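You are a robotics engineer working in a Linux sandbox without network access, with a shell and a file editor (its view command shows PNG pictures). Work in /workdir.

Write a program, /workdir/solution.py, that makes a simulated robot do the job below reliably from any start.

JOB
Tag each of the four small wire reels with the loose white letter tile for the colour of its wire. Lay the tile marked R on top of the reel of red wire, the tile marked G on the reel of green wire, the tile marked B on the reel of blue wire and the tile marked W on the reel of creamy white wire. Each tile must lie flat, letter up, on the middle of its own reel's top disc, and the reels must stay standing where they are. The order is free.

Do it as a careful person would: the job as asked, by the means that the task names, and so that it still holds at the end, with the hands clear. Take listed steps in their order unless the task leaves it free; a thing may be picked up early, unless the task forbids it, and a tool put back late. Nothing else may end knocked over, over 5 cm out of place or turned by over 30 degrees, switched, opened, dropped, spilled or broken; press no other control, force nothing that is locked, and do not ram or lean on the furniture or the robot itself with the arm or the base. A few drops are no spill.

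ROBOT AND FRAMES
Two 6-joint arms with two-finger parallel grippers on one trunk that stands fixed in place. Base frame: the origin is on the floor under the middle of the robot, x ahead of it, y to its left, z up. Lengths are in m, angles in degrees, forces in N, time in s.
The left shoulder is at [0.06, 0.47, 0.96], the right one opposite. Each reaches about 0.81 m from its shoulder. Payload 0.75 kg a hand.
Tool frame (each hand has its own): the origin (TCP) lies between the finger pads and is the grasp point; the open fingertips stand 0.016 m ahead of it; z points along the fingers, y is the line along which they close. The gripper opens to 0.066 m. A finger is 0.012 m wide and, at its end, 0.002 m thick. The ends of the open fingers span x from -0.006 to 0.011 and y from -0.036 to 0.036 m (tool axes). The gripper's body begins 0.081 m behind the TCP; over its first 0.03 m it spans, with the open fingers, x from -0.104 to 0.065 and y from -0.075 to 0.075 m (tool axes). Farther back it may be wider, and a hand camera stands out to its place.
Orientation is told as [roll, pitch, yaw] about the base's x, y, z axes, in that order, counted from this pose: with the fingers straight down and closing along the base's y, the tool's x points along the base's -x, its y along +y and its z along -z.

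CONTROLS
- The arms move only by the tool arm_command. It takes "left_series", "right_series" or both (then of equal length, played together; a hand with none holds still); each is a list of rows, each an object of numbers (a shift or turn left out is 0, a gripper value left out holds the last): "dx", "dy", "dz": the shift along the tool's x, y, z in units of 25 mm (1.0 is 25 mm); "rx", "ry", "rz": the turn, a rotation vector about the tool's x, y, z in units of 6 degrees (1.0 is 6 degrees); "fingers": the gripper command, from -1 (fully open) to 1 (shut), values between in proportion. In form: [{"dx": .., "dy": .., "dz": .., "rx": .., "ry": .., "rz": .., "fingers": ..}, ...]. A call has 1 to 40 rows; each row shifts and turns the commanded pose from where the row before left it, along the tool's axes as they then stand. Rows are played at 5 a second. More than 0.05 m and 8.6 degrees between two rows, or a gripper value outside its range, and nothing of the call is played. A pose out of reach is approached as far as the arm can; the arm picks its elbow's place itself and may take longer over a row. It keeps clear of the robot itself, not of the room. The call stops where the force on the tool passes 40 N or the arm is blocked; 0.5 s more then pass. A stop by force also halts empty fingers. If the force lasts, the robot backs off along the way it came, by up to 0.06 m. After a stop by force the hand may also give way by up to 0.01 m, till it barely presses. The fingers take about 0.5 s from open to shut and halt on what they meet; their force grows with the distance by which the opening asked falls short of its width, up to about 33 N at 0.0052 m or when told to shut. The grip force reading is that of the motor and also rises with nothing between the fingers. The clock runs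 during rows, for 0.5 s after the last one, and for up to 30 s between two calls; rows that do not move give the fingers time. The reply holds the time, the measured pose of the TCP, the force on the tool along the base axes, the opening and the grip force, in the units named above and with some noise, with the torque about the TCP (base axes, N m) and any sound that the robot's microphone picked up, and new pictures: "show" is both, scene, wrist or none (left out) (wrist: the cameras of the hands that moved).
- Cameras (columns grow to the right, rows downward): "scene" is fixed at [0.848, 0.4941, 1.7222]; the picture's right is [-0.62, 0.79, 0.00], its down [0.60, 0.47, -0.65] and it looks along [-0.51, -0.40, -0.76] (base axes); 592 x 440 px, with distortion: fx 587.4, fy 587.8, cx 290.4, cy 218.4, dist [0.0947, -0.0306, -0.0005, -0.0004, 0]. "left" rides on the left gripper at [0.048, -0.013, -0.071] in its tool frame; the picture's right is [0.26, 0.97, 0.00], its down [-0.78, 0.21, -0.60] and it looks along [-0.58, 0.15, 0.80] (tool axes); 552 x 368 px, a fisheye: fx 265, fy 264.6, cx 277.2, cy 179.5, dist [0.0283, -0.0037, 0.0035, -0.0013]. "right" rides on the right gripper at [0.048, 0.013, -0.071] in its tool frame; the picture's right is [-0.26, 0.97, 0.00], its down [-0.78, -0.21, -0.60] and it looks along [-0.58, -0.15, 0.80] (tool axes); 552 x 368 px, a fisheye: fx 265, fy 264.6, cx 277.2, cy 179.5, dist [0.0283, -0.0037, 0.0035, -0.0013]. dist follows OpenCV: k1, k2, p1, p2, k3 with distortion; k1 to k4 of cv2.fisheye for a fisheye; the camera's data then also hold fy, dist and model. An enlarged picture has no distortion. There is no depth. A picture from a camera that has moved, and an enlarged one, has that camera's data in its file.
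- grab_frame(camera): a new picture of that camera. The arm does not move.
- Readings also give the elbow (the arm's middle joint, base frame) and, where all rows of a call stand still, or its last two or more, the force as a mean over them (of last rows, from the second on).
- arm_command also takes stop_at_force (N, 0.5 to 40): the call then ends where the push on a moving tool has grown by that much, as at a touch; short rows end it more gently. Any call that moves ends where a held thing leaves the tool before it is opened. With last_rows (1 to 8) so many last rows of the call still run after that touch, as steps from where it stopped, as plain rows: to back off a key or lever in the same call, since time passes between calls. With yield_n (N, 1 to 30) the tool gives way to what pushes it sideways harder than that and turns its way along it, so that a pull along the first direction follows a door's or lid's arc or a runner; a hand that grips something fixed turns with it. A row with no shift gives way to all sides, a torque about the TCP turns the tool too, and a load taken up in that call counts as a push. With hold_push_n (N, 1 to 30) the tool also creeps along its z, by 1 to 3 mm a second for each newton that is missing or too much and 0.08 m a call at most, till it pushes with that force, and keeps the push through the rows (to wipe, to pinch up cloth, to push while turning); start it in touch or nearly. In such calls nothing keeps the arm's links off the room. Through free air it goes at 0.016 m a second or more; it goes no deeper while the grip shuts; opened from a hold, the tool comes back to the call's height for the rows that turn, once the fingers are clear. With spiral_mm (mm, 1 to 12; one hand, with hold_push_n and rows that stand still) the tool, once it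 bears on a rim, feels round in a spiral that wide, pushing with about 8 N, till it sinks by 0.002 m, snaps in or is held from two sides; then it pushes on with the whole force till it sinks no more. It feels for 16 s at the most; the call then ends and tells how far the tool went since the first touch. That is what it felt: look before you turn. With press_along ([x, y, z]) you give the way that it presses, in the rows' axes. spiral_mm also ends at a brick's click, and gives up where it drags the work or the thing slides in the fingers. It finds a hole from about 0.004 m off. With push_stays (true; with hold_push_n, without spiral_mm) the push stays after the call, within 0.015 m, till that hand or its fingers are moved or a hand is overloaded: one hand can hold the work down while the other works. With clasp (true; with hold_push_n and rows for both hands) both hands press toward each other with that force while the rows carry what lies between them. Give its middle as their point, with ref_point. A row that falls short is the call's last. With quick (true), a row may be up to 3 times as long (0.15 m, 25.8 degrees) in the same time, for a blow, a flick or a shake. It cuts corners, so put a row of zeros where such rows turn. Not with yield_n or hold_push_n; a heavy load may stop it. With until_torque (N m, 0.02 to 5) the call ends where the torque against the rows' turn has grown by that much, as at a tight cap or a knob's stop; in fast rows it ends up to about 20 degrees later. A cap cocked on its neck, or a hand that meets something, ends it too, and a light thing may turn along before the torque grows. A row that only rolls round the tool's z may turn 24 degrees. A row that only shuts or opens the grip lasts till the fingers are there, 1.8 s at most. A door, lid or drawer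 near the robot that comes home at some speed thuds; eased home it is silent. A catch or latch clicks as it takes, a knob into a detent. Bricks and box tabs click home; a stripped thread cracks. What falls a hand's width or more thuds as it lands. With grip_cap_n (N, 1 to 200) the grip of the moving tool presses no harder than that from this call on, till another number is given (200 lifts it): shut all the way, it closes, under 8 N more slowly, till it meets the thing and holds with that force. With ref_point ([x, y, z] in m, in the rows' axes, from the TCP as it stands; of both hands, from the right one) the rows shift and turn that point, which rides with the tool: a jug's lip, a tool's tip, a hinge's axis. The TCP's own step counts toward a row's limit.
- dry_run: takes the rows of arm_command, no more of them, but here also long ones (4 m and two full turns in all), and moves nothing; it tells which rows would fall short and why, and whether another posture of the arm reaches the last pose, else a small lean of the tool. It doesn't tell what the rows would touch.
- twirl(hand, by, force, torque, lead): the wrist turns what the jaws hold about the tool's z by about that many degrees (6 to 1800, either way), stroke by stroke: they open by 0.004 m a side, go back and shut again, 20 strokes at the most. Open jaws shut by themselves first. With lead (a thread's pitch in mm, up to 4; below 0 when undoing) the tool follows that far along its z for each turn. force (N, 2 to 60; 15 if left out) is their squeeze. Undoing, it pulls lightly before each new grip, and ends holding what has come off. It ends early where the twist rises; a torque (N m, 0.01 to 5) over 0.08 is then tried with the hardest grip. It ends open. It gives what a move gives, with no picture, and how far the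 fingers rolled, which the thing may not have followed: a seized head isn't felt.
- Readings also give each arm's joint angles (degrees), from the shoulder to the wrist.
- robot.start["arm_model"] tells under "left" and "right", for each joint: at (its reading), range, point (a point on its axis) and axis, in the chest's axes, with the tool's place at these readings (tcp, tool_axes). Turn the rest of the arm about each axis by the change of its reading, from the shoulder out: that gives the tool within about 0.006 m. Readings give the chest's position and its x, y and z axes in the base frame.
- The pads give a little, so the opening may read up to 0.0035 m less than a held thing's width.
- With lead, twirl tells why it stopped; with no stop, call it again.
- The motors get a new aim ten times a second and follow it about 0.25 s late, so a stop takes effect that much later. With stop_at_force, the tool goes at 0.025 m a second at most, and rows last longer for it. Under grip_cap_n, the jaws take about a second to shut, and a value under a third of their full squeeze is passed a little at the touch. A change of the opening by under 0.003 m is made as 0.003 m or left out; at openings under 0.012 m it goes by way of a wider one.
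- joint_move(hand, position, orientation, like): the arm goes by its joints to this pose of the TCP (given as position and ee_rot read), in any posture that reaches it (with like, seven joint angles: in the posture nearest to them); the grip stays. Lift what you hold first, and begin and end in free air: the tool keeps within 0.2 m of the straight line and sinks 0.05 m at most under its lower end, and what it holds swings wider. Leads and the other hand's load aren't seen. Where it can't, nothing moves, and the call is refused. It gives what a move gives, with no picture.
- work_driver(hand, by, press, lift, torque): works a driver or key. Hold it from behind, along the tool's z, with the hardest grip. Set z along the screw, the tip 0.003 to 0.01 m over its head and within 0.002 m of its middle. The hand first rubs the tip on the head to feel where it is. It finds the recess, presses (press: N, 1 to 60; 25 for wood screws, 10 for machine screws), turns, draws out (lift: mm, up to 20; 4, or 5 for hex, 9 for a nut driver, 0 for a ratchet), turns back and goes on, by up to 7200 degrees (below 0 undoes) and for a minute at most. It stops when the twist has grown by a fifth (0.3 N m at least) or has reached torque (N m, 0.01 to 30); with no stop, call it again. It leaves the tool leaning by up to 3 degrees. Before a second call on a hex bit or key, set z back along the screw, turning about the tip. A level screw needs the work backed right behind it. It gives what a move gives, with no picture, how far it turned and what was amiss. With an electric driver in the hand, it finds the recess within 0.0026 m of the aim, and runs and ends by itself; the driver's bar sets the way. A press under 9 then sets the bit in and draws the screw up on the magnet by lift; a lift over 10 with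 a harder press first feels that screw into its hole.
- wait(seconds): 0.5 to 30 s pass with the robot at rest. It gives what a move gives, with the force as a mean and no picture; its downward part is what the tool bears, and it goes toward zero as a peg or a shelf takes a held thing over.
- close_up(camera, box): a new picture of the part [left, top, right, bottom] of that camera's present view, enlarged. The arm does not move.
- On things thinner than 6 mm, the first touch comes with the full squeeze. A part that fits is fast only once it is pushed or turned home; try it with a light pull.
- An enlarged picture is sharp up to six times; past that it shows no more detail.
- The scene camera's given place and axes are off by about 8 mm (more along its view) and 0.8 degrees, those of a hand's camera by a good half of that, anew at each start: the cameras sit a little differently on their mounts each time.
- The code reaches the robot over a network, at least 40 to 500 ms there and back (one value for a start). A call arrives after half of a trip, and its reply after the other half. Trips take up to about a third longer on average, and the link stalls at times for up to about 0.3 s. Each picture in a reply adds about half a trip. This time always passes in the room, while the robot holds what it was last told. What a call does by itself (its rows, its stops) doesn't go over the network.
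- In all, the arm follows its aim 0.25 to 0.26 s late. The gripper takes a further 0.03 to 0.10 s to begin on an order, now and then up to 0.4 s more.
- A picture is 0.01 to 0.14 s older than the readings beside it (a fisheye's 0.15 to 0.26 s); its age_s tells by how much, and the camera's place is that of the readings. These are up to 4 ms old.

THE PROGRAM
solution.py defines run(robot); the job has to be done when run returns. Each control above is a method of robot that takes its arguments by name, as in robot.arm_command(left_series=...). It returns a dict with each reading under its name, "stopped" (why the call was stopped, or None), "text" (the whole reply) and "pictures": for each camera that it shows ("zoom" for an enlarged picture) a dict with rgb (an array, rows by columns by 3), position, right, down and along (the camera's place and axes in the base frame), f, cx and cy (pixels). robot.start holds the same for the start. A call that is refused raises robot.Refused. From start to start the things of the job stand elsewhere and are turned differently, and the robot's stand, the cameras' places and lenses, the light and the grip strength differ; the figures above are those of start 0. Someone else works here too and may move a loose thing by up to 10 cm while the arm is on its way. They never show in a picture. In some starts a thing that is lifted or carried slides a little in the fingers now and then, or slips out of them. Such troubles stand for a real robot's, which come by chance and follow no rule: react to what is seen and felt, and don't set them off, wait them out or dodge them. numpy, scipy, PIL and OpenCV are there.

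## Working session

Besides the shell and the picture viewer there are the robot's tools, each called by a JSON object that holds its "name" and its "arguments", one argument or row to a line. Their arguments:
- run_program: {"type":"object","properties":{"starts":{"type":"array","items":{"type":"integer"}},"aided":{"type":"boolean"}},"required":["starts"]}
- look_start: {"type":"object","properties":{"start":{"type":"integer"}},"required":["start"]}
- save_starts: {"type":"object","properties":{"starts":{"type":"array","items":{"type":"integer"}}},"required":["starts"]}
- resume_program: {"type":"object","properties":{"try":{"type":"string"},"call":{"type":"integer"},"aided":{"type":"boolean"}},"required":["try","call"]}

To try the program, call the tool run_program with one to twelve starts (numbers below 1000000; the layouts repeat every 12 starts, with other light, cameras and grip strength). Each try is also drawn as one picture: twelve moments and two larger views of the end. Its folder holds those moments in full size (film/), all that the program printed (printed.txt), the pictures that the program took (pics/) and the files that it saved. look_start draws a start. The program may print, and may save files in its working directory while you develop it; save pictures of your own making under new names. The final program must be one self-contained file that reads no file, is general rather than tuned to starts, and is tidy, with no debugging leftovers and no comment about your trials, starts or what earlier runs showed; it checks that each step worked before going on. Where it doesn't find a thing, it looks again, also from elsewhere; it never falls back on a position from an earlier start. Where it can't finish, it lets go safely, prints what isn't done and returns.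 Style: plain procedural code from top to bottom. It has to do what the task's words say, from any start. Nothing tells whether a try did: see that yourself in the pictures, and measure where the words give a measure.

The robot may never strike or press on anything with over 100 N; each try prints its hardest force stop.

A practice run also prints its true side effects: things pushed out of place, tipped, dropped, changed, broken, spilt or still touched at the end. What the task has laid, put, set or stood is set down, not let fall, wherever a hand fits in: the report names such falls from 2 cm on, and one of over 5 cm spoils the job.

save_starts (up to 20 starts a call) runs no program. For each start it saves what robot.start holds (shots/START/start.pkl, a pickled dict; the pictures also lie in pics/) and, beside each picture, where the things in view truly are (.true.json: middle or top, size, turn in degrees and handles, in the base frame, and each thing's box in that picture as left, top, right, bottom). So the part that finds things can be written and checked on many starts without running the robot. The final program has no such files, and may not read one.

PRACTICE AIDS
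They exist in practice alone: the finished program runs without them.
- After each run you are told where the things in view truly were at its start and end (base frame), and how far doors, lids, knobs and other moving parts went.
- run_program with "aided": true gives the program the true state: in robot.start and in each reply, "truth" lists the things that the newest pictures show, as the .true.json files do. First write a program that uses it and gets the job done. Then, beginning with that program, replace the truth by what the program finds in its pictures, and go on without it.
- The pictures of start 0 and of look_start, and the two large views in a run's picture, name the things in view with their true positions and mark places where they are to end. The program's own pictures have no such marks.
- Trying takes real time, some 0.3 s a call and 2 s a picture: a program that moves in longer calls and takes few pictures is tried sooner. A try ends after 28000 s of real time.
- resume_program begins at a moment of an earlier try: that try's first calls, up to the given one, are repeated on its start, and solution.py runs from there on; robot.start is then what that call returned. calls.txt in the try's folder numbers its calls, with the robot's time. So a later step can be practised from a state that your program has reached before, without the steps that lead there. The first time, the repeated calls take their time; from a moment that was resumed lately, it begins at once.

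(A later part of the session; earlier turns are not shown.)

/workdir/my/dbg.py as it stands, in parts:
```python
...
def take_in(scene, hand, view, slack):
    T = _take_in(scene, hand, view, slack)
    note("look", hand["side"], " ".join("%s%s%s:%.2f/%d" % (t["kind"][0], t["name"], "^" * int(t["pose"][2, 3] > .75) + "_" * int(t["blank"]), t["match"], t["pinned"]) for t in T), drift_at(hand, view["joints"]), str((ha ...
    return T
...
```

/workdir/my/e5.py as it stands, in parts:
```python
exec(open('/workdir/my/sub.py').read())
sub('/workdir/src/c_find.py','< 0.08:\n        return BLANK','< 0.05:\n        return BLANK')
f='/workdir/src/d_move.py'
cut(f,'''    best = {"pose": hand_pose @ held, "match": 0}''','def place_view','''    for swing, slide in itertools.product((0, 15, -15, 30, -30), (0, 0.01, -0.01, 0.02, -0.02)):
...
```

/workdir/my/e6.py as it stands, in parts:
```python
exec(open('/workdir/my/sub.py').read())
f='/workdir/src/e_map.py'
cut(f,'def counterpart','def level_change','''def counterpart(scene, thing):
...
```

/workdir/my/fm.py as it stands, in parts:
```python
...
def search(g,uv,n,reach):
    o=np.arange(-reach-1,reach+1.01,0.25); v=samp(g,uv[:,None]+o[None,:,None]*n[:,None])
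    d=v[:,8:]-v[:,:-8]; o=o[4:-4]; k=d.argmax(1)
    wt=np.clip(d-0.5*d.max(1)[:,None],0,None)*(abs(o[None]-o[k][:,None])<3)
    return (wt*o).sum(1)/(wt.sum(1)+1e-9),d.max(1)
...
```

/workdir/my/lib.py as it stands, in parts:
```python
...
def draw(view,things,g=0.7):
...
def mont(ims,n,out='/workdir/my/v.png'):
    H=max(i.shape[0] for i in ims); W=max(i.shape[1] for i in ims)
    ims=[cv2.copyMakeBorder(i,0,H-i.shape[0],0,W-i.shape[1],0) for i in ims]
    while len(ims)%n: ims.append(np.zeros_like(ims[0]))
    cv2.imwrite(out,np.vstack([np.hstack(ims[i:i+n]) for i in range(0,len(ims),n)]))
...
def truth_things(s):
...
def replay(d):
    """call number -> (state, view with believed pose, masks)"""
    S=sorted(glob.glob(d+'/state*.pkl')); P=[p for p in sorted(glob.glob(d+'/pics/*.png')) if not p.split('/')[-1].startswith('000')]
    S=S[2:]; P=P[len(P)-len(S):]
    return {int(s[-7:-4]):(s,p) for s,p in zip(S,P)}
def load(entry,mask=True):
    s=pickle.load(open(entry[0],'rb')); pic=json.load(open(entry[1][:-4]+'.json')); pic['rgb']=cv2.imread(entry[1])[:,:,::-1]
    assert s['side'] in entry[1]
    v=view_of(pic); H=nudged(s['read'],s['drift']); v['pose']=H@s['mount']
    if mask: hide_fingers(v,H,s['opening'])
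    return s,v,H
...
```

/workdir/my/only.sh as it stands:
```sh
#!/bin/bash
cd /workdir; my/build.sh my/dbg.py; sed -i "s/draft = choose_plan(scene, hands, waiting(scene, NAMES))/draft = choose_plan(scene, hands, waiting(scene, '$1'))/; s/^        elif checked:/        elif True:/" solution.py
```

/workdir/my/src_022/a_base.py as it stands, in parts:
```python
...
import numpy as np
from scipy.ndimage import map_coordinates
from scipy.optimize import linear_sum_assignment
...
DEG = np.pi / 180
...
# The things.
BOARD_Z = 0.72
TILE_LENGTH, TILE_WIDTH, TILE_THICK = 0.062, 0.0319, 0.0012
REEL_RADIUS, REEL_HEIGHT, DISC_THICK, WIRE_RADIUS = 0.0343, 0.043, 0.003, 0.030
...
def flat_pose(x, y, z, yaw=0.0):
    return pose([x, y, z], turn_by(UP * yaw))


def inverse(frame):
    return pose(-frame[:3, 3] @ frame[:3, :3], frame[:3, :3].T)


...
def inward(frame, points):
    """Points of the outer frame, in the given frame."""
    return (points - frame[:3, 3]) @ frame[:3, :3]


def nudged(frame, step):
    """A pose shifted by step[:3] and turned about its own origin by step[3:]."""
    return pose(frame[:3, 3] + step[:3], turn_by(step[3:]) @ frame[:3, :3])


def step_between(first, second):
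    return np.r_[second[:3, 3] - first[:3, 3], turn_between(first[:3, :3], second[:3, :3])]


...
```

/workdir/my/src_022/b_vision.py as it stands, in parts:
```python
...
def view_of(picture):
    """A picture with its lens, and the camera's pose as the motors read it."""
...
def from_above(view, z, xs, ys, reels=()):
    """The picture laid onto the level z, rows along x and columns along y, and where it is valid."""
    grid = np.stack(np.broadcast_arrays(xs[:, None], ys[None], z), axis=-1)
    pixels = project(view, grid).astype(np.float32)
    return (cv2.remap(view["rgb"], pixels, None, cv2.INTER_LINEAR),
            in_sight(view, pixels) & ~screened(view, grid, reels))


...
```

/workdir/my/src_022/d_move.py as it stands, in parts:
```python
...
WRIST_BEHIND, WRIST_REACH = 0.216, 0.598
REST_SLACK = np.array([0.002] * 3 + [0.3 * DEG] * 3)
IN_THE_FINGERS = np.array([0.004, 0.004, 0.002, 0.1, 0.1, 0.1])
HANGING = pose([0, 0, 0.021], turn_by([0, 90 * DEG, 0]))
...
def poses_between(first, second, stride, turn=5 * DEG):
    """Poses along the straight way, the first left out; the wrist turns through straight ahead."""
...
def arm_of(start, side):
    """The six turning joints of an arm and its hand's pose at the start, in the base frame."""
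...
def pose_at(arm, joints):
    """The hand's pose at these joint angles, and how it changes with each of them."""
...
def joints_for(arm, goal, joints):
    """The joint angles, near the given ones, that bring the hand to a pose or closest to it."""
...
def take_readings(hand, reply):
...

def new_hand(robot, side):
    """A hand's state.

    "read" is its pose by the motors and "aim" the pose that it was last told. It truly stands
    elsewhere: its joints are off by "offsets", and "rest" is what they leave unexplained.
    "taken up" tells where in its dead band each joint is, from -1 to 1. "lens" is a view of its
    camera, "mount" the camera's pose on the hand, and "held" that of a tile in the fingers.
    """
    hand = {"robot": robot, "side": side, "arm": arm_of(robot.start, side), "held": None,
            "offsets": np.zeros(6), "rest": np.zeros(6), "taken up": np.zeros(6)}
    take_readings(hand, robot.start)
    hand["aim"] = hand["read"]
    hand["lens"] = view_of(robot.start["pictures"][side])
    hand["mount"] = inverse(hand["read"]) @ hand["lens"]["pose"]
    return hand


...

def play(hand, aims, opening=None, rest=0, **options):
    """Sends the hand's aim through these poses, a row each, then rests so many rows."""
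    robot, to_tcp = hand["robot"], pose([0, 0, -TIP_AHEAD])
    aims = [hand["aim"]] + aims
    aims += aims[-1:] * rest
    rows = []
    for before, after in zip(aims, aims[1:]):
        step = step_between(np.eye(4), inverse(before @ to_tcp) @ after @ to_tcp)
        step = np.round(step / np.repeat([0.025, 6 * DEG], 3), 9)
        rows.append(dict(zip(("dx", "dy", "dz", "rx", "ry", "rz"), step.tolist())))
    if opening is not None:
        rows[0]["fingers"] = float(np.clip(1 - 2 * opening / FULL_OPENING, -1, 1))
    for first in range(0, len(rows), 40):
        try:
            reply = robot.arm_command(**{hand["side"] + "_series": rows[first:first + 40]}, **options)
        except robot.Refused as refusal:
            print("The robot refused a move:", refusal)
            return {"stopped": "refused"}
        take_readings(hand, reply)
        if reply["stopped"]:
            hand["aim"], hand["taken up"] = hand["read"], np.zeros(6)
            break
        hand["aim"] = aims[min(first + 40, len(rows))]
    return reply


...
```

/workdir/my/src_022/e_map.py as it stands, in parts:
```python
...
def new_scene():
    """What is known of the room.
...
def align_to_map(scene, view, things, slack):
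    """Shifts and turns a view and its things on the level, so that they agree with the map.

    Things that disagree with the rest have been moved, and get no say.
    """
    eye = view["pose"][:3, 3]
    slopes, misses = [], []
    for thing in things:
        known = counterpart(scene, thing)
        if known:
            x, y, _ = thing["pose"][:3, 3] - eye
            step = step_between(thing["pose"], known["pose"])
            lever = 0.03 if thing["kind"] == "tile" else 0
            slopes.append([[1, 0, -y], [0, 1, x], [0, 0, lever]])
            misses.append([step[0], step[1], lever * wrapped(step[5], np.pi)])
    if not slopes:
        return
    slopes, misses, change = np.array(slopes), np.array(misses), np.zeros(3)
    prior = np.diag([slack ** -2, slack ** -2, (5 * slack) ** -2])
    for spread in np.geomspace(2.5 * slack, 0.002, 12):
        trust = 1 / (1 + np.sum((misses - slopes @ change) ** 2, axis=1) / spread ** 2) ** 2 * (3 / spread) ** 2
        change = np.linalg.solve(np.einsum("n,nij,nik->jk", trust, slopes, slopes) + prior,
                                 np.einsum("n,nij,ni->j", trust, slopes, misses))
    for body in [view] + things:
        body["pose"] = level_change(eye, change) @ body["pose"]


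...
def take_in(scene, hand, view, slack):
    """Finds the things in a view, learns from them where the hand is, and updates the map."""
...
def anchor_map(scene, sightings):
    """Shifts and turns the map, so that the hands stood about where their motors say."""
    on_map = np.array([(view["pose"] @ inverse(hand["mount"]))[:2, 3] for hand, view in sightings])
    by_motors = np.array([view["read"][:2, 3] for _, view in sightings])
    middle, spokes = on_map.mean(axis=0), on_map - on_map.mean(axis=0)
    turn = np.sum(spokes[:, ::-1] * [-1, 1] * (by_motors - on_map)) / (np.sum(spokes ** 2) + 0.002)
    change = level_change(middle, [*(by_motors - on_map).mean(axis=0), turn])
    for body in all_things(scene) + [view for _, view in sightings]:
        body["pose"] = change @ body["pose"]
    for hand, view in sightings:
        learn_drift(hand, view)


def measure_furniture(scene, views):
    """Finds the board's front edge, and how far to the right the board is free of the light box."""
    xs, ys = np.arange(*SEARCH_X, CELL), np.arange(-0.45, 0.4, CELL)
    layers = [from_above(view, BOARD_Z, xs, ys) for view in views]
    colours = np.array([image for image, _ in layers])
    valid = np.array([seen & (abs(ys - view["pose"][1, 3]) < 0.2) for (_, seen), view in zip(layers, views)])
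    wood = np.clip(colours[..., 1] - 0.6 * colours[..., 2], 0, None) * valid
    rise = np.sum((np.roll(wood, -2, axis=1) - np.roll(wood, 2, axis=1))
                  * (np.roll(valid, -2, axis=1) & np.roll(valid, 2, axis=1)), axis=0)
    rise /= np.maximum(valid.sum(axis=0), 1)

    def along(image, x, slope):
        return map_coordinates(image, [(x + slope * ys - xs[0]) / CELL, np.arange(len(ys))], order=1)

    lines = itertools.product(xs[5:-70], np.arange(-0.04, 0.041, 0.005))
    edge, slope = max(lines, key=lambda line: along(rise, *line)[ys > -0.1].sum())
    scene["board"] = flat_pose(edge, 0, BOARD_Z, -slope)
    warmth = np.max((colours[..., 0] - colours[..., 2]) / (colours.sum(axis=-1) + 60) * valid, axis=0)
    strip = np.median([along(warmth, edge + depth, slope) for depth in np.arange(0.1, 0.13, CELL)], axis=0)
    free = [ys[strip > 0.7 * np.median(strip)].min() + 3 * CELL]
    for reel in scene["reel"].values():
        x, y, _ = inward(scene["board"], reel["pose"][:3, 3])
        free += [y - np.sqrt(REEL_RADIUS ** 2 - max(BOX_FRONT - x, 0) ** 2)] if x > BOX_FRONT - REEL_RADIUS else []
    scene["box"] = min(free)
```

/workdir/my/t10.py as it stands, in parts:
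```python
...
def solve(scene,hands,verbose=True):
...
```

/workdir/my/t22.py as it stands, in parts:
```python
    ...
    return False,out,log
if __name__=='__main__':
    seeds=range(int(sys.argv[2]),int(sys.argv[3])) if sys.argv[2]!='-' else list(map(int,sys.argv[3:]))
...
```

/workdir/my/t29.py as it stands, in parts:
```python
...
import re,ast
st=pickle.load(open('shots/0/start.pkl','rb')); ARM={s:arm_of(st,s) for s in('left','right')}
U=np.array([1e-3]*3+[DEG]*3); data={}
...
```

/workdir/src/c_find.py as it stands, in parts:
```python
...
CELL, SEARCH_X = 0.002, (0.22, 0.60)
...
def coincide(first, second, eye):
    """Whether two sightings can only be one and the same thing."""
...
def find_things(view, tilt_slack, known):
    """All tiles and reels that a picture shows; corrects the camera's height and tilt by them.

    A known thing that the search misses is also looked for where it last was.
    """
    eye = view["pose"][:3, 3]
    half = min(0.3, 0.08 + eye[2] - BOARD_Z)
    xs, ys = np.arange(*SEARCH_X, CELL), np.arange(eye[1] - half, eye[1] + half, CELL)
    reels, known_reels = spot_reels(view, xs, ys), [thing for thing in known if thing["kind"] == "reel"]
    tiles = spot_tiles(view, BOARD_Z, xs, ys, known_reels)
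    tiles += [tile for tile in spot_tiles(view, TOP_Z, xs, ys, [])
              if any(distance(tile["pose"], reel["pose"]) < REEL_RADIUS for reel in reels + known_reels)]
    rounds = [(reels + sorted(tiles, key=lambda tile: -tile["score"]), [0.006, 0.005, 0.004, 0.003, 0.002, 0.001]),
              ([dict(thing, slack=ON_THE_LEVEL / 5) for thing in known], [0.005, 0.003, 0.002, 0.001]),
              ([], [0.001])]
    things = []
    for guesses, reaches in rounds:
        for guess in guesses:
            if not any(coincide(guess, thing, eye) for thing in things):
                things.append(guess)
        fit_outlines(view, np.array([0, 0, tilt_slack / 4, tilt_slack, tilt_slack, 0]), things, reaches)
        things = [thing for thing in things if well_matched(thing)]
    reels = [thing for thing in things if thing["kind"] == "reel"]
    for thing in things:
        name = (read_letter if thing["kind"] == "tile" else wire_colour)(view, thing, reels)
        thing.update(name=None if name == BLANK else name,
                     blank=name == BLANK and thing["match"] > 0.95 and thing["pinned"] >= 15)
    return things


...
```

```bash
cd /workdir; cat > my/t30.py <<'E'
exec(open('/workdir/my/lib.py').read())
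data=pickle.load(open('my/drift.pkl','rb')); U=np.array([1e-3]*3+[DEG]*3)
for d in sys.argv[1:]:
    print(d); last=None
    for r in data[d]:
        if r['side']=='left' and r['kind']=='look':
            print(r['c'],r['n'],(r['j']/DEG).round(0),r['read'][:3,3].round(3),(r['before']/U).round(0),(r['after']/U).round(0))
E
python3 my/t30.py runs/022_start138 runs/022_start133; python3 my/t21.py | grep MOVE | awk '{k=$2" "$3; n[k]++; l[k]=l[k]" "$4 $5 $6 $7 $8} END{for(k in n) if(n[k]>1) print k,l[k]}' | sort | cut -c1-200
```

```text
runs/022_start138
22 6 [ 58.  27. 104.  -4.  47.  61.] [0.294 0.117 0.787] [-5. -1. -2.  1. -2.  1.] [-6. -1. -2.  1. -2.  1.]
41 5 [ 55.  31. 101.  -4.  46.  57.] [0.32  0.116 0.774] [-6. -2. -1.  1. -2.  1.] [-7. -2. -2.  1. -2.  1.]
55 5 [ 47.  19. 107.  -3.  50.  50.] [0.344 0.174 0.833] [-6. -0.  1.  1. -2.  1.] [-6. -1. -2.  1. -2.  1.]
57 2 [ 45.  12. 130. -15.  32.  68.] [0.313 0.26  0.789] [-3. -2. -0.  1. -2.  0.] [-8. -3. -2.  0. -2.  0.]
75 3 [ 40.  18. 126. -15.  30.  62.] [0.347 0.265 0.773] [-8. -4. -0.  1. -2.  0.] [-9. -3. -1.  0. -1.  0.]
89 3 [ 25.  -2. 137.  -8.  36.  40.] [0.337 0.362 0.837] [-9.  1.  1.  2. -1.  1.] [-9. -2. -1.  2. -1.  1.]
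127 4 [ 58.  39.  81.   0.  62. 101.] [0.319 0.056 0.79 ] [-25.   0.  -6.   2.  -4.   2.] [-27.  -1.  -2.   2.  -2.   2.]
129 3 [ 49.  28. 102.  14.  41. -52.] [0.339 0.102 0.796] [-27.  -3.  -3.   1.   0.   1.] [-28.   7.  -4.   1.  -2.   1.]
155 4 [ 46.  26. 106.  16.  41. -56.] [0.336 0.125 0.797] [-25.   7.  -4.   1.  -2.   1.] [-28.   7.  -4.   1.  -2.   1.]
157 2 [55. 33. 93.  3. 56. 56.] [0.307 0.093 0.788] [-26.   8.  -3.   1.  -3.   1.] [-29.   2.  -3.   1.  -3.   1.]
175 1 [53. 35. 92.  3. 53. 54.] [0.328 0.097 0.777] [-29.   2.  -3.   1.  -2.   1.] [-30.   3.  -3.   1.  -2.   1.]
188 5 [59. 43. 63.  3. 74. 60.] [0.329 0.006 0.839] [-28.   3.  -3.   2.  -3.   1.] [-28.   3.  -4.   1.  -2.   2.]
190 4 [ 22.  -6. 133.   3.  52.  20.] [0.31  0.36  0.867] [-15.   4.  -2.   1.  -1.   1.] [-9.  2. -2.  2. -1.  1.]
192 3 [62. 36. 72.  3. 73. 59.] [0.286 0.016 0.861] [-24.   2.  -6.   2.  -3.   2.] [-28.   3.  -4.   1.  -3.   2.]
runs/022_start133
22 4 [61. 34. 90. -6. 53. 65.] [0.304 0.062 0.789] [-8.  3. -4.  1. -1.  1.] [-5.  0. -0.  1. -0.  1.]
41 3 [59. 37. 90. -5. 50. 63.] [0.319 0.061 0.771] [-5. -0.  1.  2. -0.  1.] [-6.  1. -0.  1. -0.  1.]
47 3 [59. 54. 55. -6. 67. 61.] [ 0.376 -0.014  0.774] [-13.   6.  -2.   1.  -0.   1.] [-4.  2. -1.  2. -1.  1.]
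57 8 [62. 44. 63. -5. 69. 62.] [ 0.339 -0.009  0.836] [-3.  1.  1.  1. -1.  2.] [-3.  1. -2.  2. -0.  2.]
59 3 [ 43.  11. 132.  -0.  34.  -5.] [0.283 0.263 0.788] [16. -7.  5.  1.  1.  0.] [18. -7. -1.  1. -0.  0.]
97 3 [ 39.   6. 141.   4.  20. -14.] [0.289 0.278 0.791] [18. -9. -1.  1.  1. -0.] [17. -8. -2.  1. -0. -0.]
116 2 [ 40.  14. 135.   9.  19. -17.] [0.305 0.249 0.77 ] [19. -7.  2.  1. -0. -0.] [17. -8. -2.  1.  0. -0.]
142 3 [ 39.   6. 141.   8.  20. -17.] [0.287 0.273 0.791] [19. -8.  2.  1.  0. -0.] [17. -8. -2.  1. -0. -0.]
144 3 [ 39.   9. 138.  13.  16. -22.] [0.312 0.252 0.791] [14. -9. -4.  1.  0. -0.] [17. -8. -3.  1.  0. -0.]
164 1 [ 39.  13. 139.  26.  10. -35.] [0.312 0.244 0.772] [19. -6.  0.  2.  0. -0.] [16. -9. -3.  1.  0. -0.]
173 1 [ 25.  10. 142. -20.  12.  39.] [0.347 0.354 0.772] [26. -0. -0.  2. -1.  0.] [15. -9. -2.  1.  1. -0.]
184 3 [ 26.  -7. 147. -14.  24.  33.] [0.322 0.366 0.832] [18. -8.  6.  2.  0. -0.] [15. -8. -3.  1.  0.  0.]
186 2 [ 56.  24. 105.  -1.  51. 100.] [0.293 0.134 0.805] [ -1.  -8. -19.   3.  -2.   1.] [-6. -2. -2.  1. -0.  1.]
212 4 [ 55.  29. 101.   0.  45.   9.] [0.316 0.105 0.785] [-8.  4. -0.  1.  0.  1.] [-7.  4. -2.  1. -0.  1.]
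214 6 [ 52.  28. 101.   2.  50. -26.] [0.321 0.122 0.797] [-6.  4. -1.  1. -0.  1.] [-5.  5. -1.  1. -0.  1.]
234 4 [ 54.  33.  98.   1.  49. -24.] [0.318 0.11  0.771] [-4.  4. -0.  1. -1.  1.] [-4.  5. -2.  1. -0.  0.]
247 5 [ 44.  22. 102.   0.  55.  42.] [0.361 0.175 0.835] [-8.  3.  1.  2.  0.  1.] [-9.  3. -2.  2. -0.  1.]
249 3 [ 24.  -5. 134.   1.  49.  22.] [0.307 0.357 0.859] [-0.  6.  5.  1.  1.  1.] [-13.  -0.  -2.   2.   1.   1.]
251 6 [ 46.  15. 106.   2.  58.  45.] [0.333 0.181 0.867] [-23.  -2.  -7.   2.  -0.   1.] [-8.  3. -1.  1.  0.  1.]
runs/022_start123 #175  tW[4.-19.]19 rW[3.-20.]20
runs/022_start133 #247  tW[-28.9.]29depth rW[-29.9.]30depth
runs/022_start133 #59  tW[29.-11.]31 rW[30.-10.]32 rB[28.-10.]30
runs/022_start138 #127  tG[-23.3.]23depth tB[-23.4.]23depth rB[-24.2.]24depth rG[-23.3.]23depth
runs/022_start138 #188  tR[-23.3.]23depth rR[-23.4.]23depth
runs/022_start138 #192  tB[23.-5.]24depth rB[24.-3.]24depth
```

```bash
cd /workdir; cat > my/t31.py <<'E'
exec(open('/workdir/my/lib.py').read())
from scipy.optimize import minimize
data=pickle.load(open('my/drift.pkl','rb')); U=np.array([1e-3]*3+[DEG]*3)
st=pickle.load(open('shots/0/start.pkl','rb')); ARM={s:arm_of(st,s) for s in('left','right')}
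seqs=[]
for d,R in data.items():
    if d[5:] in('022_start133','022_start138','022_start123'): continue
    for side in ARM:
        S=[r for r in R if r['side']==side]
        if len(S)<5: continue
        for r in S: r['J']=pose_at(ARM[side],r['j'])[1]*DEG/U[:,None]; r['y']=r['after']/U
        seqs.append(S)
def far(S,i): return i>0 and np.linalg.norm(S[i]['j']-S[i-1]['j'])>15*DEG
def report(name,E):
    E=np.array(E); f=lambda v:np.percentile(v,[50,90,97,99,100]).round(1)
    print('%-10s'%name,len(E),'xy',f(np.hypot(E[:,0],E[:,1])),'z',f(abs(E[:,2])),'rot',f(np.linalg.norm(E[:,3:],axis=1)),flush=True)
def kalman(S,p):
    so,sc,sr,sa,L,qo=p[:6],p[6],p[7],p[8],p[9],p[10]
    Rr=np.diag([sr]*3+[sa]*3)**2
    x=np.zeros(18); P=np.zeros((18,18)); P[:6,:6]=np.diag(so)**2; P[6:12,6:12]=np.diag([sc]*3+[.5]*3)**2; P[12:,12:]=Rr; out=[]
    for i,r in enumerate(S):
        if i:
            dj=np.linalg.norm(r['j']-S[i-1]['j'])/DEG; k=np.exp(-dj/L); F=np.diag([1]*12+[k]*6)
            x=F@x; P=F@P@F; P[12:,12:]+=Rr*(1-k*k); P[:6,:6]+=np.diag((qo*(r['j']-S[i-1]['j'])/DEG/100)**2)
        H=np.c_[r['J'],np.eye(6),np.eye(6)]; e=r['y']-H@x; out.append(e)
        K=np.linalg.solve(H@P@H.T+np.diag([.1]*3+[.05]*3)**2,H@P).T; x=x+K@e; P=P-K@H@P
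    return out
def errors(model,*a): return [e for S in seqs for i,e in enumerate(model(S,*a)) if far(S,i)]
def cost(E): E=np.array(E); return np.mean(np.sum(E[:,:3]**2,1)+4*np.sum(E[:,3:]**2,1))
if __name__=='__main__':
    for n,m in (('current',lambda S:[(r['after']-r['before'])/U for r in S]),('const',lambda S:[r['y']-S[i-1]['y'] for i,r in enumerate(S)])):
        E=errors(m); report(n,E); print(cost(E))
    p0=np.array([1,1,1,2,2,2,5,2,.5,40,.5]); E=errors(kalman,p0); report('kalman',E); print(cost(E))
    r=minimize(lambda q:cost(errors(kalman,np.exp(q))),np.log(p0),method='L-BFGS-B',options=dict(maxiter=14,eps=1e-3))
    print(np.exp(r.x).round(2),r.fun); report('kalman*',errors(kalman,np.exp(r.x)))
E
time python3 my/t31.py
```

```text
current    878 xy [ 1.7  4.4  5.8  7.1 11.6] z [0.7 2.4 3.8 5.6 7.8] rot [0.5 1.  1.3 1.7 3. ]
11.327390845847933
const      878 xy [ 2.   5.9  6.4  8.1 14.1] z [0.9 2.3 3.8 5.3 7.5] rot [0.7 1.3 1.9 2.5 3.5]
16.572153053837283
kalman     878 xy [1.2 2.7 4.  5.5 6.6] z [0.6 1.7 2.5 3.4 4.9] rot [0.4 0.8 1.  1.3 2.5]
5.386577509426206
[ 0.66  1.77  0.6   3.11  1.8   2.68  7.27  1.08  0.49 22.85  0.05] 4.823224790076363
kalman*    878 xy [1.1 2.5 3.9 5.2 6.4] z [0.6 1.6 2.3 3.1 4.7] rot [0.4 0.8 1.  1.3 2.4]
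real	0m43.042s
user	0m43.989s
sys	0m0.090s
```

```bash
cd /workdir; python3 - <<'E'
import sys; sys.path.insert(0,'my'); from sub import *
f='src/d_move.py'
sub(f,'''REST_SLACK = np.array([0.002] * 3 + [0.3 * DEG] * 3)
''','''# A hand drifts from its pose by the motors. The likely size of each part of that drift: the six
# joints' offsets, a lasting step, and a passing step that fades as the arm moves on.
DRIFT_SIZES = np.r_[np.array([0.7, 1.7, 0.7, 3, 2, 2.7]) * DEG,
                    np.repeat([0.007, 0.5 * DEG, 0.0012, 0.5 * DEG], 3)]
''')
cut(f,'def new_hand(robot, side):','def play(','''def forget_drift(hand):
    hand["drift"] = {"parts": np.zeros(18), "doubt": np.diag(DRIFT_SIZES ** 2), "joints": hand["joints"]}


def new_hand(robot, side):
    """A hand's state.

    "read" is its pose by the motors, "aim" the pose that it was last told, and "drift" what is
    known of how far it truly stands from its reading. "taken up" tells where in its dead band each
    joint is, from -1 to 1. "lens" is a view of its camera, "mount" the camera's pose on the hand,
    and "held" that of a tile in the fingers.
    """
    hand = {"robot": robot, "side": side, "arm": arm_of(robot.start, side), "held": None, "taken up": np.zeros(6)}
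    take_readings(hand, robot.start)
    forget_drift(hand)
    hand["aim"] = hand["read"]
    hand["lens"] = view_of(robot.start["pictures"][side])
    hand["mount"] = inverse(hand["read"]) @ hand["lens"]["pose"]
    return hand


def drift_terms(hand, joints):
    """How each part of the drift shows at these joint angles, and the share of it that is left there."""
    passing = np.exp(-np.linalg.norm(joints - hand["drift"]["joints"]) / (25 * DEG))
    return np.c_[pose_at(hand["arm"], joints)[1], np.eye(6), np.eye(6)], np.repeat([1, 1, passing], 6)


def drift_at(hand, joints):
    """The step from the hand's pose by the motors to its true pose, at these joint angles."""
    effect, left = drift_terms(hand, joints)
    return effect @ (left * hand["drift"]["parts"])


def true_pose(hand, moment=None):
    """Where the hand is believed to be, now or at the moment of a view."""
    moment = moment or hand
    return nudged(moment["read"], drift_at(hand, moment["joints"]))


def learn_drift(hand, view):
    """Updates the drift from a fitted view, by one step of a Kalman filter."""
    effect, left = drift_terms(hand, view["joints"])
    left[12:] *= 0.9
    parts = left * hand["drift"]["parts"]
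    doubt = np.outer(left, left) * hand["drift"]["doubt"] + np.diag((1 - left ** 2) * DRIFT_SIZES ** 2)
    gain = np.linalg.solve(effect @ doubt @ effect.T, effect @ doubt).T
    miss = step_between(view["read"], view["pose"] @ inverse(hand["mount"])) - effect @ parts
    hand["drift"] = {"parts": parts + gain @ miss, "doubt": doubt - gain @ effect @ doubt, "joints": view["joints"]}


''')
f='src/e_map.py'
sub(f,'''    for hand, view in sightings:
        learn_drift(hand, view)
''','''    for hand, _ in sightings:
        forget_drift(hand)
    for hand, view in sightings:
        learn_drift(hand, view)
''')
sub(f,'''    slopes, misses, change = np.array(slopes), np.array(misses), np.zeros(3)
''','''    slopes, misses = np.array(slopes), np.array(misses)
    change = np.median(misses, axis=0) * [1, 1, 0]
    if len(misses) < 3 or np.linalg.norm(change) > 0.03:
        change = np.zeros(3)
''')
sub('my/dbg.py','str((hand["offsets"] / DEG).round(1).tolist())','str((hand["drift"]["parts"][:6] / DEG).round(1).tolist())')
E
cat > my/t32.py <<'E'
exec(open('/workdir/my/t31.py').read().split("if __name__==")[0])
def real(S):
    hand=dict(arm=ARM[S[0]['side']],joints=S[0]['j'],mount=np.eye(4)); forget_drift(hand); out=[]
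    for r in S:
        out.append((r['after']-drift_at(hand,r['j']))/U)
        learn_drift(hand,dict(read=r['read'],joints=r['j'],pose=nudged(r['read'],r['after'])))
        assert abs(drift_at(hand,r['j'])-r['after']).max()<1e-6
    assert np.linalg.eigvalsh(hand['drift']['doubt']).min()>-1e-12
    return out
E=errors(real); report('real',E); print(cost(E))
report('near',[e for S in seqs for i,e in enumerate(real(S)) if i and not far(S,i)])
report('near cur',[(r['after']-r['before'])/U for S in seqs for i,r in enumerate(S) if i and not far(S,i)])
for d,c in(('runs/022_start138',127),('runs/022_start133',59),('runs/022_start123',175)):
    S=[r for r in data[d] if r['side']=='left' and r['c']<=c]; e=real(S)[-1]; print(d,'old prediction',(S[-1]['before']/U).round(0),'new',(S[-1]['after']/U-e).round(0))
E
python3 my/t32.py;  awk '{n=substr($1,2)+0} (n>=143 && n<=180)' runs/022_start123/log.txt | grep -E "look|MAP" | cut -c1-230
```

```text
real       878 xy [1.1 2.6 3.9 5.3 6.4] z [0.6 1.6 2.3 3.1 4.7] rot [0.4 0.8 1.  1.3 2.4]
4.838746758069256
near       2172 xy [0.3 1.  1.9 2.8 6.3] z [0.2 0.7 1.3 1.8 4.8] rot [0.2 0.5 0.8 1.  1.6]
near cur   2172 xy [0.3 1.1 2.  2.8 6.3] z [0.2 0.8 1.5 2.2 5.4] rot [0.2 0.6 0.9 1.1 1.7]
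runs/022_start138 old prediction [-25.   0.  -6.   2.  -4.   2.] new [-5. -1. -2.  1. -2.  1.]
runs/022_start133 old prediction [16. -7.  5.  1.  1.  0.] new [-8.  0. -0.  1.  0.  1.]
runs/022_start123 old prediction [-1.  6. -7.  4.  2.  3.] new [ 0.  5. -4.  1.  1.  3.]
#144 look left rW:0.99/30 rB:1.00/35 tW:1.00/35 tB^:1.00/18 [1.4, 2.9, -2.2, -1.2, 1.3, 3.2] [-1.0, 0.1, 0.0, 2.1, 0.1, 0.6]
#144 MAP tR(0.402,-0.218,5^) tG(0.364,-0.011,91) tW(0.376,0.225,40) tB(0.389,0.127,179^) rG(0.436,-0.056) rR(0.402,-0.218) rW(0.391,0.304) rB(0.388,0.126) edge 0.338 box -0.290
#146 look left rW:0.99/28 rB:0.79/10 tW:1.00/35 tB^:1.00/18 [1.2, -0.8, -3.0, -1.2, 0.9, 3.2] [-0.7, 0.3, -0.2, 1.8, -0.1, 1.2]
#165 look left rW:0.94/11 tB^:1.00/11 [-0.3, -0.7, 0.9, -1.2, 1.7, 3.3] [-0.7, -0.1, -0.3, 2.6, 0.8, 0.5]
#173 look left rW:0.74/30 tW:0.93/29 tNone:0.84/20 [-1.3, 6.1, -5.3, 4.0, 1.7, 3.1] [-0.0, 1.6, -1.0, -1.5, 3.4, 3.1]
#173 MAP tR(0.402,-0.218,5^) tG(0.364,-0.011,91) tB(0.389,0.127,-1^) tW(0.389,0.269,-5) rG(0.436,-0.056) rR(0.402,-0.218) rB(0.388,0.126) rW(0.388,0.323) edge 0.338 box -0.290
#175 look left rW:0.99/38 tW:1.00/35 tB^:1.00/17 [1.7, 0.5, -2.4, -1.5, 1.2, 3.3] [-0.7, 0.3, -0.0, 1.7, -0.3, 1.4]
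#175 MAP tR(0.402,-0.218,5^) tG(0.364,-0.011,91) tW(0.393,0.250,-5) tB(0.389,0.127,-1^) rG(0.436,-0.056) rR(0.402,-0.218) rB(0.388,0.126) rW(0.391,0.303) edge 0.338 box -0.290
#177 look left rW:0.98/38 tW:1.00/35 tB^:1.00/17 [0.7, 0.8, -3.1, -1.4, 1.4, 3.2] [-0.7, 0.3, -0.0, 1.9, -0.2, 1.2]
```

```bash
cd /workdir; cat > my/t33.py <<'E'
exec(open('/workdir/my/lib.py').read())
d='runs/022_start123'; R=replay(d); ims=[]
s,v,H=load(R[173]); v['board']=flat_pose(.338,0,BOARD_Z); p0=v['pose'].copy(); print((s['drift']*[1e3,1e3,1e3,57,57,57]).round(1))
_fo=fit_outlines
def fit_outlines(view,slack,things,reaches):
    print('in ',[(t['kind'][0],t['pose'][:3,3].round(3).tolist(),round(float(t.get('score',0)),2)) for t in things]); ims.append(draw(view,things))
    _fo(view,slack,things,reaches)
    print('out',[(t['kind'][0],round(t['match'],2),int(t['pinned'])) for t in things],(step_between(p0,view['pose'])*[1e3,1e3,1e3,57,57,57]).round(1))
known=[dict(kind='reel',pose=flat_pose(.391,.304,BOARD_Z)),dict(kind='reel',pose=flat_pose(.388,.126,BOARD_Z))]
T=find_things(v,.02,known); mont([ims[0],ims[-1]],2)
E
python3 my/t33.py
```

```text
[-1.3 -1.6  0.9 -1.4  1.8  3. ]
in  [('r', [0.388, 0.304, 0.72], 0.97), ('r', [0.23, 0.454, 0.72], 0.56), ('r', [0.256, 0.382, 0.72], 0.46), ('r', [0.306, 0.332, 0.72], 0.38), ('r', [0.394, 0.142, 0.72], 0.37), ('t', [0.39, 0.252, 0.72], 0.75), ('t', [0.292, 0.454, 0.72], 0.58), ('t', [0.292, 0.484, 0.72], 0.53), ('t', [0.334, 0.466, 0.72], 0.5), ('t', [0.294, 0.402, 0.72], 0.49)]
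out [('r', 0.74, 28), ('r', 0.32, 9), ('r', 0.22, 3), ('r', 0.28, 13), ('r', 0.32, 2), ('t', 1.0, 36), ('t', 0.82, 19), ('t', 0.7, 25), ('t', 0.67, 10), ('t', 0.48, 2)] [ 0.  -0.  -6.4  4.4  0.7  0. ]
in  [('r', [0.387, 0.32, 0.72], 0.97), ('t', [0.387, 0.267, 0.72], 0.75), ('t', [0.288, 0.485, 0.72], 0.58), ('r', [0.388, 0.126, 0.72], 0.0)]
out [('r', 0.75, 30), ('t', 0.95, 31), ('t', 0.83, 19), ('r', 0.09, 0)] [ 0.  -0.  -8.9  5.1  0.3  0. ]
in  [('r', [0.388, 0.322, 0.72], 0.97), ('t', [0.388, 0.268, 0.72], 0.75), ('t', [0.289, 0.488, 0.72], 0.58)]
out [('r', 0.74, 30), ('t', 0.93, 29), ('t', 0.84, 20)] [  0.   -0.  -10.2   5.4   0.1   0. ]
```

View /workdir/my/v.png

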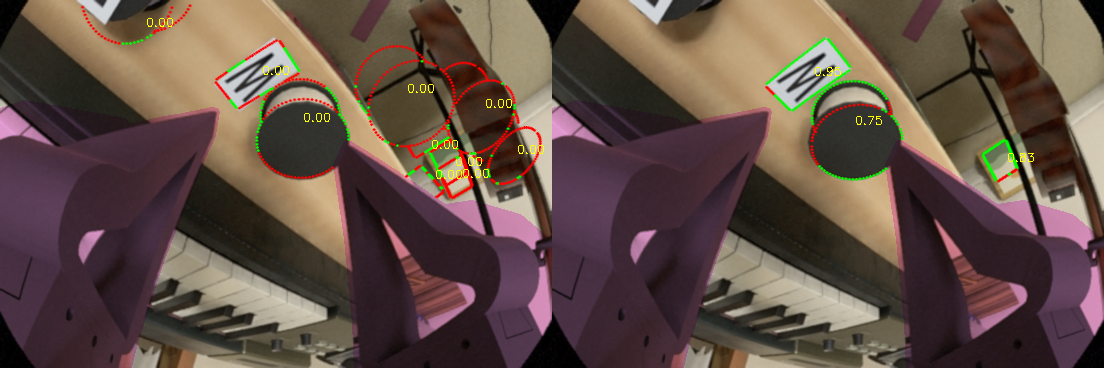

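```bash
cd /workdir; python3 - <<'E'
import sys; sys.path.insert(0,'my'); from sub import *
f='src/c_find.py'
sub(f,'''        for guess in guesses:
            if not any(coincide(guess, thing, eye) for thing in things):
''','''        for guess in guesses:
            over_board = view["board"] is None or inward(view["board"], guess["pose"][:3, 3])[0] > -0.005
            if over_board and not any(coincide(guess, thing, eye) for thing in things):
''')
E
cat > my/t34.py <<'E'
exec(open('/workdir/my/lib.py').read())
import re,ast
st=pickle.load(open('shots/0/start.pkl','rb')); ARM={s:arm_of(st,s) for s in('left','right')}; U=np.array([1e-3]*3+[DEG]*3)
def survey_views(d):
    L=open(d+'/log.txt').read(); out=[]; hands=[]
    P=[p for p in sorted(glob.glob(d+'/pics/*.png')) if not p.split('/')[-1].startswith('000')][:8]
    for side,sp in zip(ARM,sorted(glob.glob(d+'/state*.pkl'))[:2]):
        s=pickle.load(open(sp,'rb')); step=np.array(ast.literal_eval(re.search('mount '+side+r' (\[.*\])',L).group(1)))*U
        given=nudged(s['mount'],-step); hand=dict(side=side,arm=ARM[side],mount=s['mount'],held=None,opening=.0659,joints=ARM[side]['angles']); forget_drift(hand); j=hand['joints']
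        for p in P:
            if side in p:
                pic=json.load(open(p[:-4]+'.json')); pic['rgb']=cv2.imread(p)[:,:,::-1]; v=view_of(pic); v['read']=v['pose']@inverse(given)
                for Q in poses_between(pose_at(ARM[side],j)[0],v['read'],.05,20*DEG): j=joints_for(ARM[side],Q,j)
                v['joints']=j; out.append((hand,v))
    return out
def score(scene,n):
    T=truth_things(n%12); A=[];B=[]
    for t in T:
        if t['name'] in scene[t['kind']]: A.append(inward(scene['board'],scene[t['kind']][t['name']]['pose'][:3,3])[:2]); B.append(t['pose'][:2,3])
    A,B=np.array(A),np.array(B); edge=min((.285,.335,.385),key=lambda e:abs(e-scene['board'][0,3])); E=(A-B+[edge,0])*1e3
    return '%d depth err %5.1f..%5.1f y spread %4.1f box %.3f'%(len(A),E[:,0].min(),E[:,0].max(),np.ptp(E[:,1]),scene['box'])
for d in sys.argv[1:]:
    V=survey_views(d); scene=new_scene(); out=[]
    for k in range(2):
        scene.update(tile={},reel={},colours=[]); sightings=[]
        for hand,view in V:
            if take_in(scene,hand,view,.015 if k==0 else .01): sightings.append((hand,view)); anchor_map(scene,sightings)
        measure_furniture(scene,[v for _,v in sightings]); out.append(score(scene,int(d[-3:])))
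    print(d[5:],' | '.join(out),flush=True)
E
(python3 my/t34.py runs/022_start{121,123,132,133,134,135} runs/016_start{120,122,124,125,126,127} > my/o1.txt & python3 my/t34.py runs/022_start{136,137,138,139,140} runs/016_start{128,129,130,131} runs/014_start{108,109,110} > my/o2.txt; wait); cat my/o1.txt my/o2.txt
```

```text
022_start121 8 depth err   0.0..  0.4 y spread  1.3 box -0.236 | 8 depth err   0.5..  1.2 y spread  1.0 box -0.236
022_start123 8 depth err  -0.8..  3.4 y spread  1.1 box -0.290 | 8 depth err  -0.7..  3.3 y spread  1.2 box -0.290
022_start132 8 depth err   1.7..  2.6 y spread  1.8 box -0.278 | 8 depth err   1.6..  2.6 y spread  1.9 box -0.278
022_start133 8 depth err  -1.9..  1.4 y spread  1.1 box -0.238 | 8 depth err  -1.1..  0.2 y spread  1.2 box -0.238
022_start134 8 depth err   1.9..  5.8 y spread  2.7 box -0.278 | 8 depth err   2.2..  6.0 y spread  2.5 box -0.278
022_start135 8 depth err  -2.0..  2.5 y spread  2.3 box -0.286 | 8 depth err  -2.1..  2.7 y spread  2.9 box -0.286
016_start120 8 depth err   1.2..  2.6 y spread  1.7 box -0.272 | 8 depth err   1.2..  2.6 y spread  1.8 box -0.272
016_start122 8 depth err   5.3..  6.1 y spread  0.4 box -0.280 | 8 depth err   5.3..  6.1 y spread  0.4 box -0.280
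016_start124 8 depth err   0.2..  2.9 y spread  1.8 box -0.288 | 8 depth err  -0.1..  0.6 y spread  1.5 box -0.294
016_start125 8 depth err  -1.5..  2.2 y spread  3.8 box -0.230 | 8 depth err  -2.3..  2.7 y spread  3.9 box -0.230
016_start126 8 depth err  -0.0..  0.4 y spread  1.7 box -0.236 | 8 depth err  -0.4.. -0.0 y spread  1.4 box -0.240
016_start127 8 depth err   0.1..  2.7 y spread  1.3 box -0.288 | 8 depth err  -0.2..  0.7 y spread  0.9 box -0.292
022_start136 8 depth err  -0.8..  0.9 y spread  2.0 box -0.294 | 8 depth err  -0.2..  0.3 y spread  1.4 box -0.292
022_start137 8 depth err  -2.0..  3.8 y spread  2.8 box -0.230 | 8 depth err  -1.4..  3.7 y spread  2.6 box -0.230
022_start138 8 depth err  -1.4..  1.3 y spread  0.9 box -0.238 | 8 depth err  -0.9.. -0.2 y spread  0.7 box -0.240
022_start139 8 depth err  -1.3..  0.2 y spread  1.3 box -0.286 | 8 depth err  -0.3..  0.8 y spread  1.0 box -0.286
022_start140 8 depth err   2.1..  2.7 y spread  1.6 box -0.286 | 8 depth err  -0.7..  3.3 y spread  1.8 box -0.286
016_start128 8 depth err   2.0..  3.1 y spread  0.8 box -0.286 | 8 depth err   2.0..  3.2 y spread  0.9 box -0.286
016_start129 8 depth err   5.1..  6.6 y spread  2.3 box -0.222 | 8 depth err   5.4..  6.5 y spread  2.4 box -0.222
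016_start130 8 depth err  -1.8..  3.0 y spread  1.9 box -0.278 | 8 depth err   1.7..  2.4 y spread  1.9 box -0.276
016_start131 8 depth err  -2.2..  2.6 y spread  2.7 box -0.286 | 8 depth err  -2.1..  2.7 y spread  2.7 box -0.284
014_start108 8 depth err  -1.4..  3.3 y spread  1.7 box -0.274 | 8 depth err  -1.5..  2.9 y spread  1.7 box -0.276
014_start109 8 depth err  -0.7..  0.4 y spread  1.6 box -0.280 | 8 depth err  -0.3..  0.4 y spread  2.2 box -0.240
014_start110 8 depth err   4.9..  6.2 y spread  0.6 box -0.280 | 8 depth err   4.7..  6.3 y spread  0.6 box -0.280
```

```bash
cd /workdir; cat > my/t35.py <<'E'
exec(open('/workdir/my/t34.py').read().split("for d in sys.argv")[0])
out={}
for d in sys.argv[2:]:
    V=survey_views(d); scene=new_scene(); sightings=[]
    for hand,view in V:
        if take_in(scene,hand,view,.015): sightings.append((hand,view)); anchor_map(scene,sightings)
    out[d]=(scene,[dict(rgb=v['rgb'].astype(np.float16),**{k:v[k] for k in v if k not in('rgb','blue','bright','white')}) for _,v in sightings])
pickle.dump(out,open(sys.argv[1],'wb'))
E
(python3 my/t35.py my/sv1.pkl runs/022_start{121,123,132,133,134,135} runs/016_start{120,122,124,125,126,127} runs/013_start{097,098,101,102,105} 2>&1 | tail -1 & python3 my/t35.py my/sv2.pkl runs/022_start{136,137,138,139,140} runs/016_start{128,129,130,131} runs/014_start{108,109,110,111,113,114,117} 2>&1 | tail -1; wait); ls runs | grep 013 | head -3; ls -la my/sv*.pkl
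```

```text
FileNotFoundError: [Errno 2] No such file or directory: 'runs/013_start097/log.txt'
013_start100
013_start101
013_start102
-rw-r--r-- 1 agent agent 182168544 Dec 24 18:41 my/sv2.pkl
```

```bash
cd /workdir; python3 my/t35.py my/sv1.pkl runs/022_start{121,123,132,133,134,135} runs/016_start{120,122,124,125,126,127} runs/013_start{101,102,105}; cat > my/t36.py <<'E'
exec(open('/workdir/my/t34.py').read().split("for d in sys.argv")[0])
src=open('/workdir/src/e_map.py').read(); exec(src[src.index('def measure_furniture'):].replace('    free = [','    global STRIP; STRIP=(ys,strip)\n    free = ['))
for f in('my/sv1.pkl','my/sv2.pkl'):
    for d,(scene,V) in pickle.load(open(f,'rb')).items():
        for v in V: v['rgb']=v['rgb'].astype(np.float32)
        measure_furniture(scene,V); n=int(d[-3:]); off=.05*(truth_things(n%12)[2]['pose'][1,3]>.1)
        print(d[9:],'%.3f'%scene['board'][0,3],score(scene,n)[:24],'box %+.0f'%((scene['box']+.283-off)*1e3),end=' | ' if len(sys.argv)>1 else '\n')
        if n==109: print('\n',(STRIP[1]/np.median(STRIP[1]))[70:120].round(1),STRIP[0][70])
E
python3 my/t36.py | grep -A3 -E "109|start1(22|29)"
```

```text
start122 0.384 8 depth err   5.3..  6.1 box +3
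start124 0.286 8 depth err   0.2..  2.9 box -5
start125 0.338 8 depth err  -1.5..  2.2 box +3
start126 0.282 8 depth err  -0.0..  0.4 box -5
--
start129 0.382 8 depth err   5.1..  6.6 box +61
start130 0.338 8 depth err  -1.8..  3.0 box +5
start131 0.336 8 depth err  -2.2..  2.6 box -3
start108 0.338 8 depth err  -1.4..  3.3 box +9
start109 0.284 8 depth err  -0.7..  0.4 box -47

 [0.1 0.1 0.  0.  0.1 0.1 0.1 0.1 0.1 0.1 0.1 0.6 0.8 0.4 0.1 0.1 0.1 0.2 0.1 0.1 0.2 0.2 0.2 0.2 0.2 0.2 0.2 0.2 0.6 0.6 0.4 0.3 0.8 0.9 0.9 0.9 0.9 0.9 0.9 1.1 1.2 1.1 1.1 1.1 1.2 1.2 1.1 1.2 1.2
 1.2] -0.3099999999999999
```

```bash
cd /workdir; python3 - <<'E'
import sys; sys.path.insert(0,'my'); from sub import *
f='src/e_map.py'
sub(f,'''    scene["board"] = flat_pose(edge, 0, BOARD_Z, -slope)
''','''    eye_x, _, eye_z = np.max([view["pose"][:3, 3] for view in views], axis=0)
    edge += BOARD_THICK * max(edge - eye_x, 0) / (eye_z - BOARD_Z)
    scene["board"] = flat_pose(edge, 0, BOARD_Z, -slope)
''')
sub(f,'''ys[strip > 0.7 * np.median(strip)].min()''','''ys[median_filter(strip, 7) > 0.7 * np.median(strip)].min()''')
sub(f,'''    """Finds the board's front edge, and how far to the right the board is free of the light box."""
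''','''    """Finds the board's front edge, and how far to the right the board is free of the light box.

    Seen from the front, the wood begins at the lower side of the edge.
    """
''')
sub('src/a_base.py','import map_coordinates','import map_coordinates, median_filter')
sub('src/a_base.py','BOARD_Z = 0.72\n','BOARD_Z, BOARD_THICK = 0.72, 0.015\n')
E
python3 my/t36.py x | tr '|' '\n' | cut -c1-70 | grep start | sort -k2 | paste - - 
```

```text
 start126 0.282 8 depth err  -0.0..  0.4 box -5 	 start102 0.282 8 depth err  -1.0.. -0.7 box -5 
 start138 0.282 8 depth err  -1.4..  1.3 box -3 	start121 0.284 8 depth err   0.0..  0.4 box -3 
 start109 0.284 8 depth err  -0.7..  0.4 box -7 	 start114 0.284 8 depth err  -0.8..  0.8 box -1 
 start133 0.284 8 depth err  -1.9..  1.4 box -5 	 start127 0.286 8 depth err   0.1..  2.7 box -5 
 start124 0.286 8 depth err   0.2..  2.9 box -5 	 start136 0.288 8 depth err  -0.8..  0.9 box -11 
 start139 0.288 8 depth err  -1.3..  0.2 box -3 	 start128 0.338 8 depth err  -0.1..  1.0 box -5 
 start140 0.338 8 depth err  -0.2..  0.4 box -3 	 start132 0.338 8 depth err  -0.5..  0.4 box +5 
 start120 0.338 8 depth err  -0.8..  0.5 box +9 	 start131 0.338 8 depth err  -4.5..  0.3 box -3 
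 start113 0.339 8 depth err  -1.8..  1.3 box -5 	 start123 0.340 8 depth err  -3.1..  1.0 box -9 
 start125 0.340 8 depth err  -3.5..  0.2 box +3 	 start108 0.340 8 depth err  -3.7..  1.0 box +7 
 start130 0.340 8 depth err  -3.9..  0.9 box +5 	 start135 0.340 8 depth err  -4.0..  0.5 box -5 
 start137 0.340 8 depth err  -4.3..  1.6 box +1 	 start111 0.341 8 depth err  -1.5..  0.5 box -5 
 start101 0.341 8 depth err  -3.7..  1.5 box -5 	 start129 0.387 8 depth err   0.2..  1.6 box +61 
start110 0.389 8 depth err   0.1..  1.4 box +3 	 start122 0.389 8 depth err   0.4..  1.2 box +1 
 start105 0.389 8 depth err  -2.0..  1.0 box +59 	 start134 0.389 8 depth err  -2.7..  1.2 box +5 
 start117 0.389 8 depth err  -3.0..  1.3 box +59 	
```

```bash
cd /workdir; python3 - <<'E'
import sys; sys.path.insert(0,'my'); from sub import *
f='src/e_map.py'
sub(f,'''    eye_x, _, eye_z = np.max([view["pose"][:3, 3] for view in views], axis=0)
    edge += BOARD_THICK * max(edge - eye_x, 0) / (eye_z - BOARD_Z)
''','')
sub(f,'''    layers = [from_above(view, BOARD_Z, xs, ys) for view in views]
''','''    layers = []
    for view in views:
        eye_x, _, eye_z = view["pose"][:3, 3]
        layers.append(from_above(view, BOARD_Z, xs - BOARD_THICK * np.maximum(xs - eye_x, 0) / (eye_z - BOARD_Z), ys))
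''')
sub(f,'np.arange(0.1, 0.13, CELL)','np.arange(0.11, 0.14, CELL)')
E
cat > my/t37.py <<'E'
exec(open('/workdir/my/t34.py').read().split("for d in sys.argv")[0])
D={}
for f in('my/sv1.pkl','my/sv2.pkl'): D.update(pickle.load(open(f,'rb')))
for scene,V in D.values():
    for v in V: v['rgb']=v['rgb'].astype(np.float32)
for BOARD_THICK in (.01,.013,.016,.02):
    out=[]
    for d,(scene,V) in D.items():
        measure_furniture(scene,V); n=int(d[-3:]); off=.05*(n%12 in(1,5,6,9))
        out.append([scene['board'][0,3],*map(float,re.search(r'err +([-\d.]+)\.\. *([-\d.]+)',score(scene,n)).groups()),(scene['box']+.283-off)*1e3])
    out=np.array(out)
    print(BOARD_THICK,[out[abs(out[:,0]-e)<.02][:,1:3].mean(0).round(1).tolist() for e in(.285,.335,.385)],out[:,1].min(),out[:,2].max(),'box',np.percentile(out[:,3],[0,10,50,90,100]).round())
E
python3 my/t37.py
```

```text
0.01 [[-2.4, -0.7], [-2.2, 0.1], [-1.4, 2.2]] -4.2 2.8 box [-17. -13.  -3.   9.  11.]
0.013 [[-2.6, -0.9], [-3.0, -1.2], [-2.9, 0.3]] -5.5 0.9 box [-15. -11.  -3.   9.  11.]
0.016 [[-2.9, -1.4], [-3.8, -1.9], [-4.1, -1.2]] -6.2 0.9 box [-15. -11.  -3.   9.  11.]
0.02 [[-4.0, -2.0], [-4.6, -3.1], [-7.1, -3.4]] -8.7 -1.0 box [-15. -11.  -3.   9.  11.]
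```

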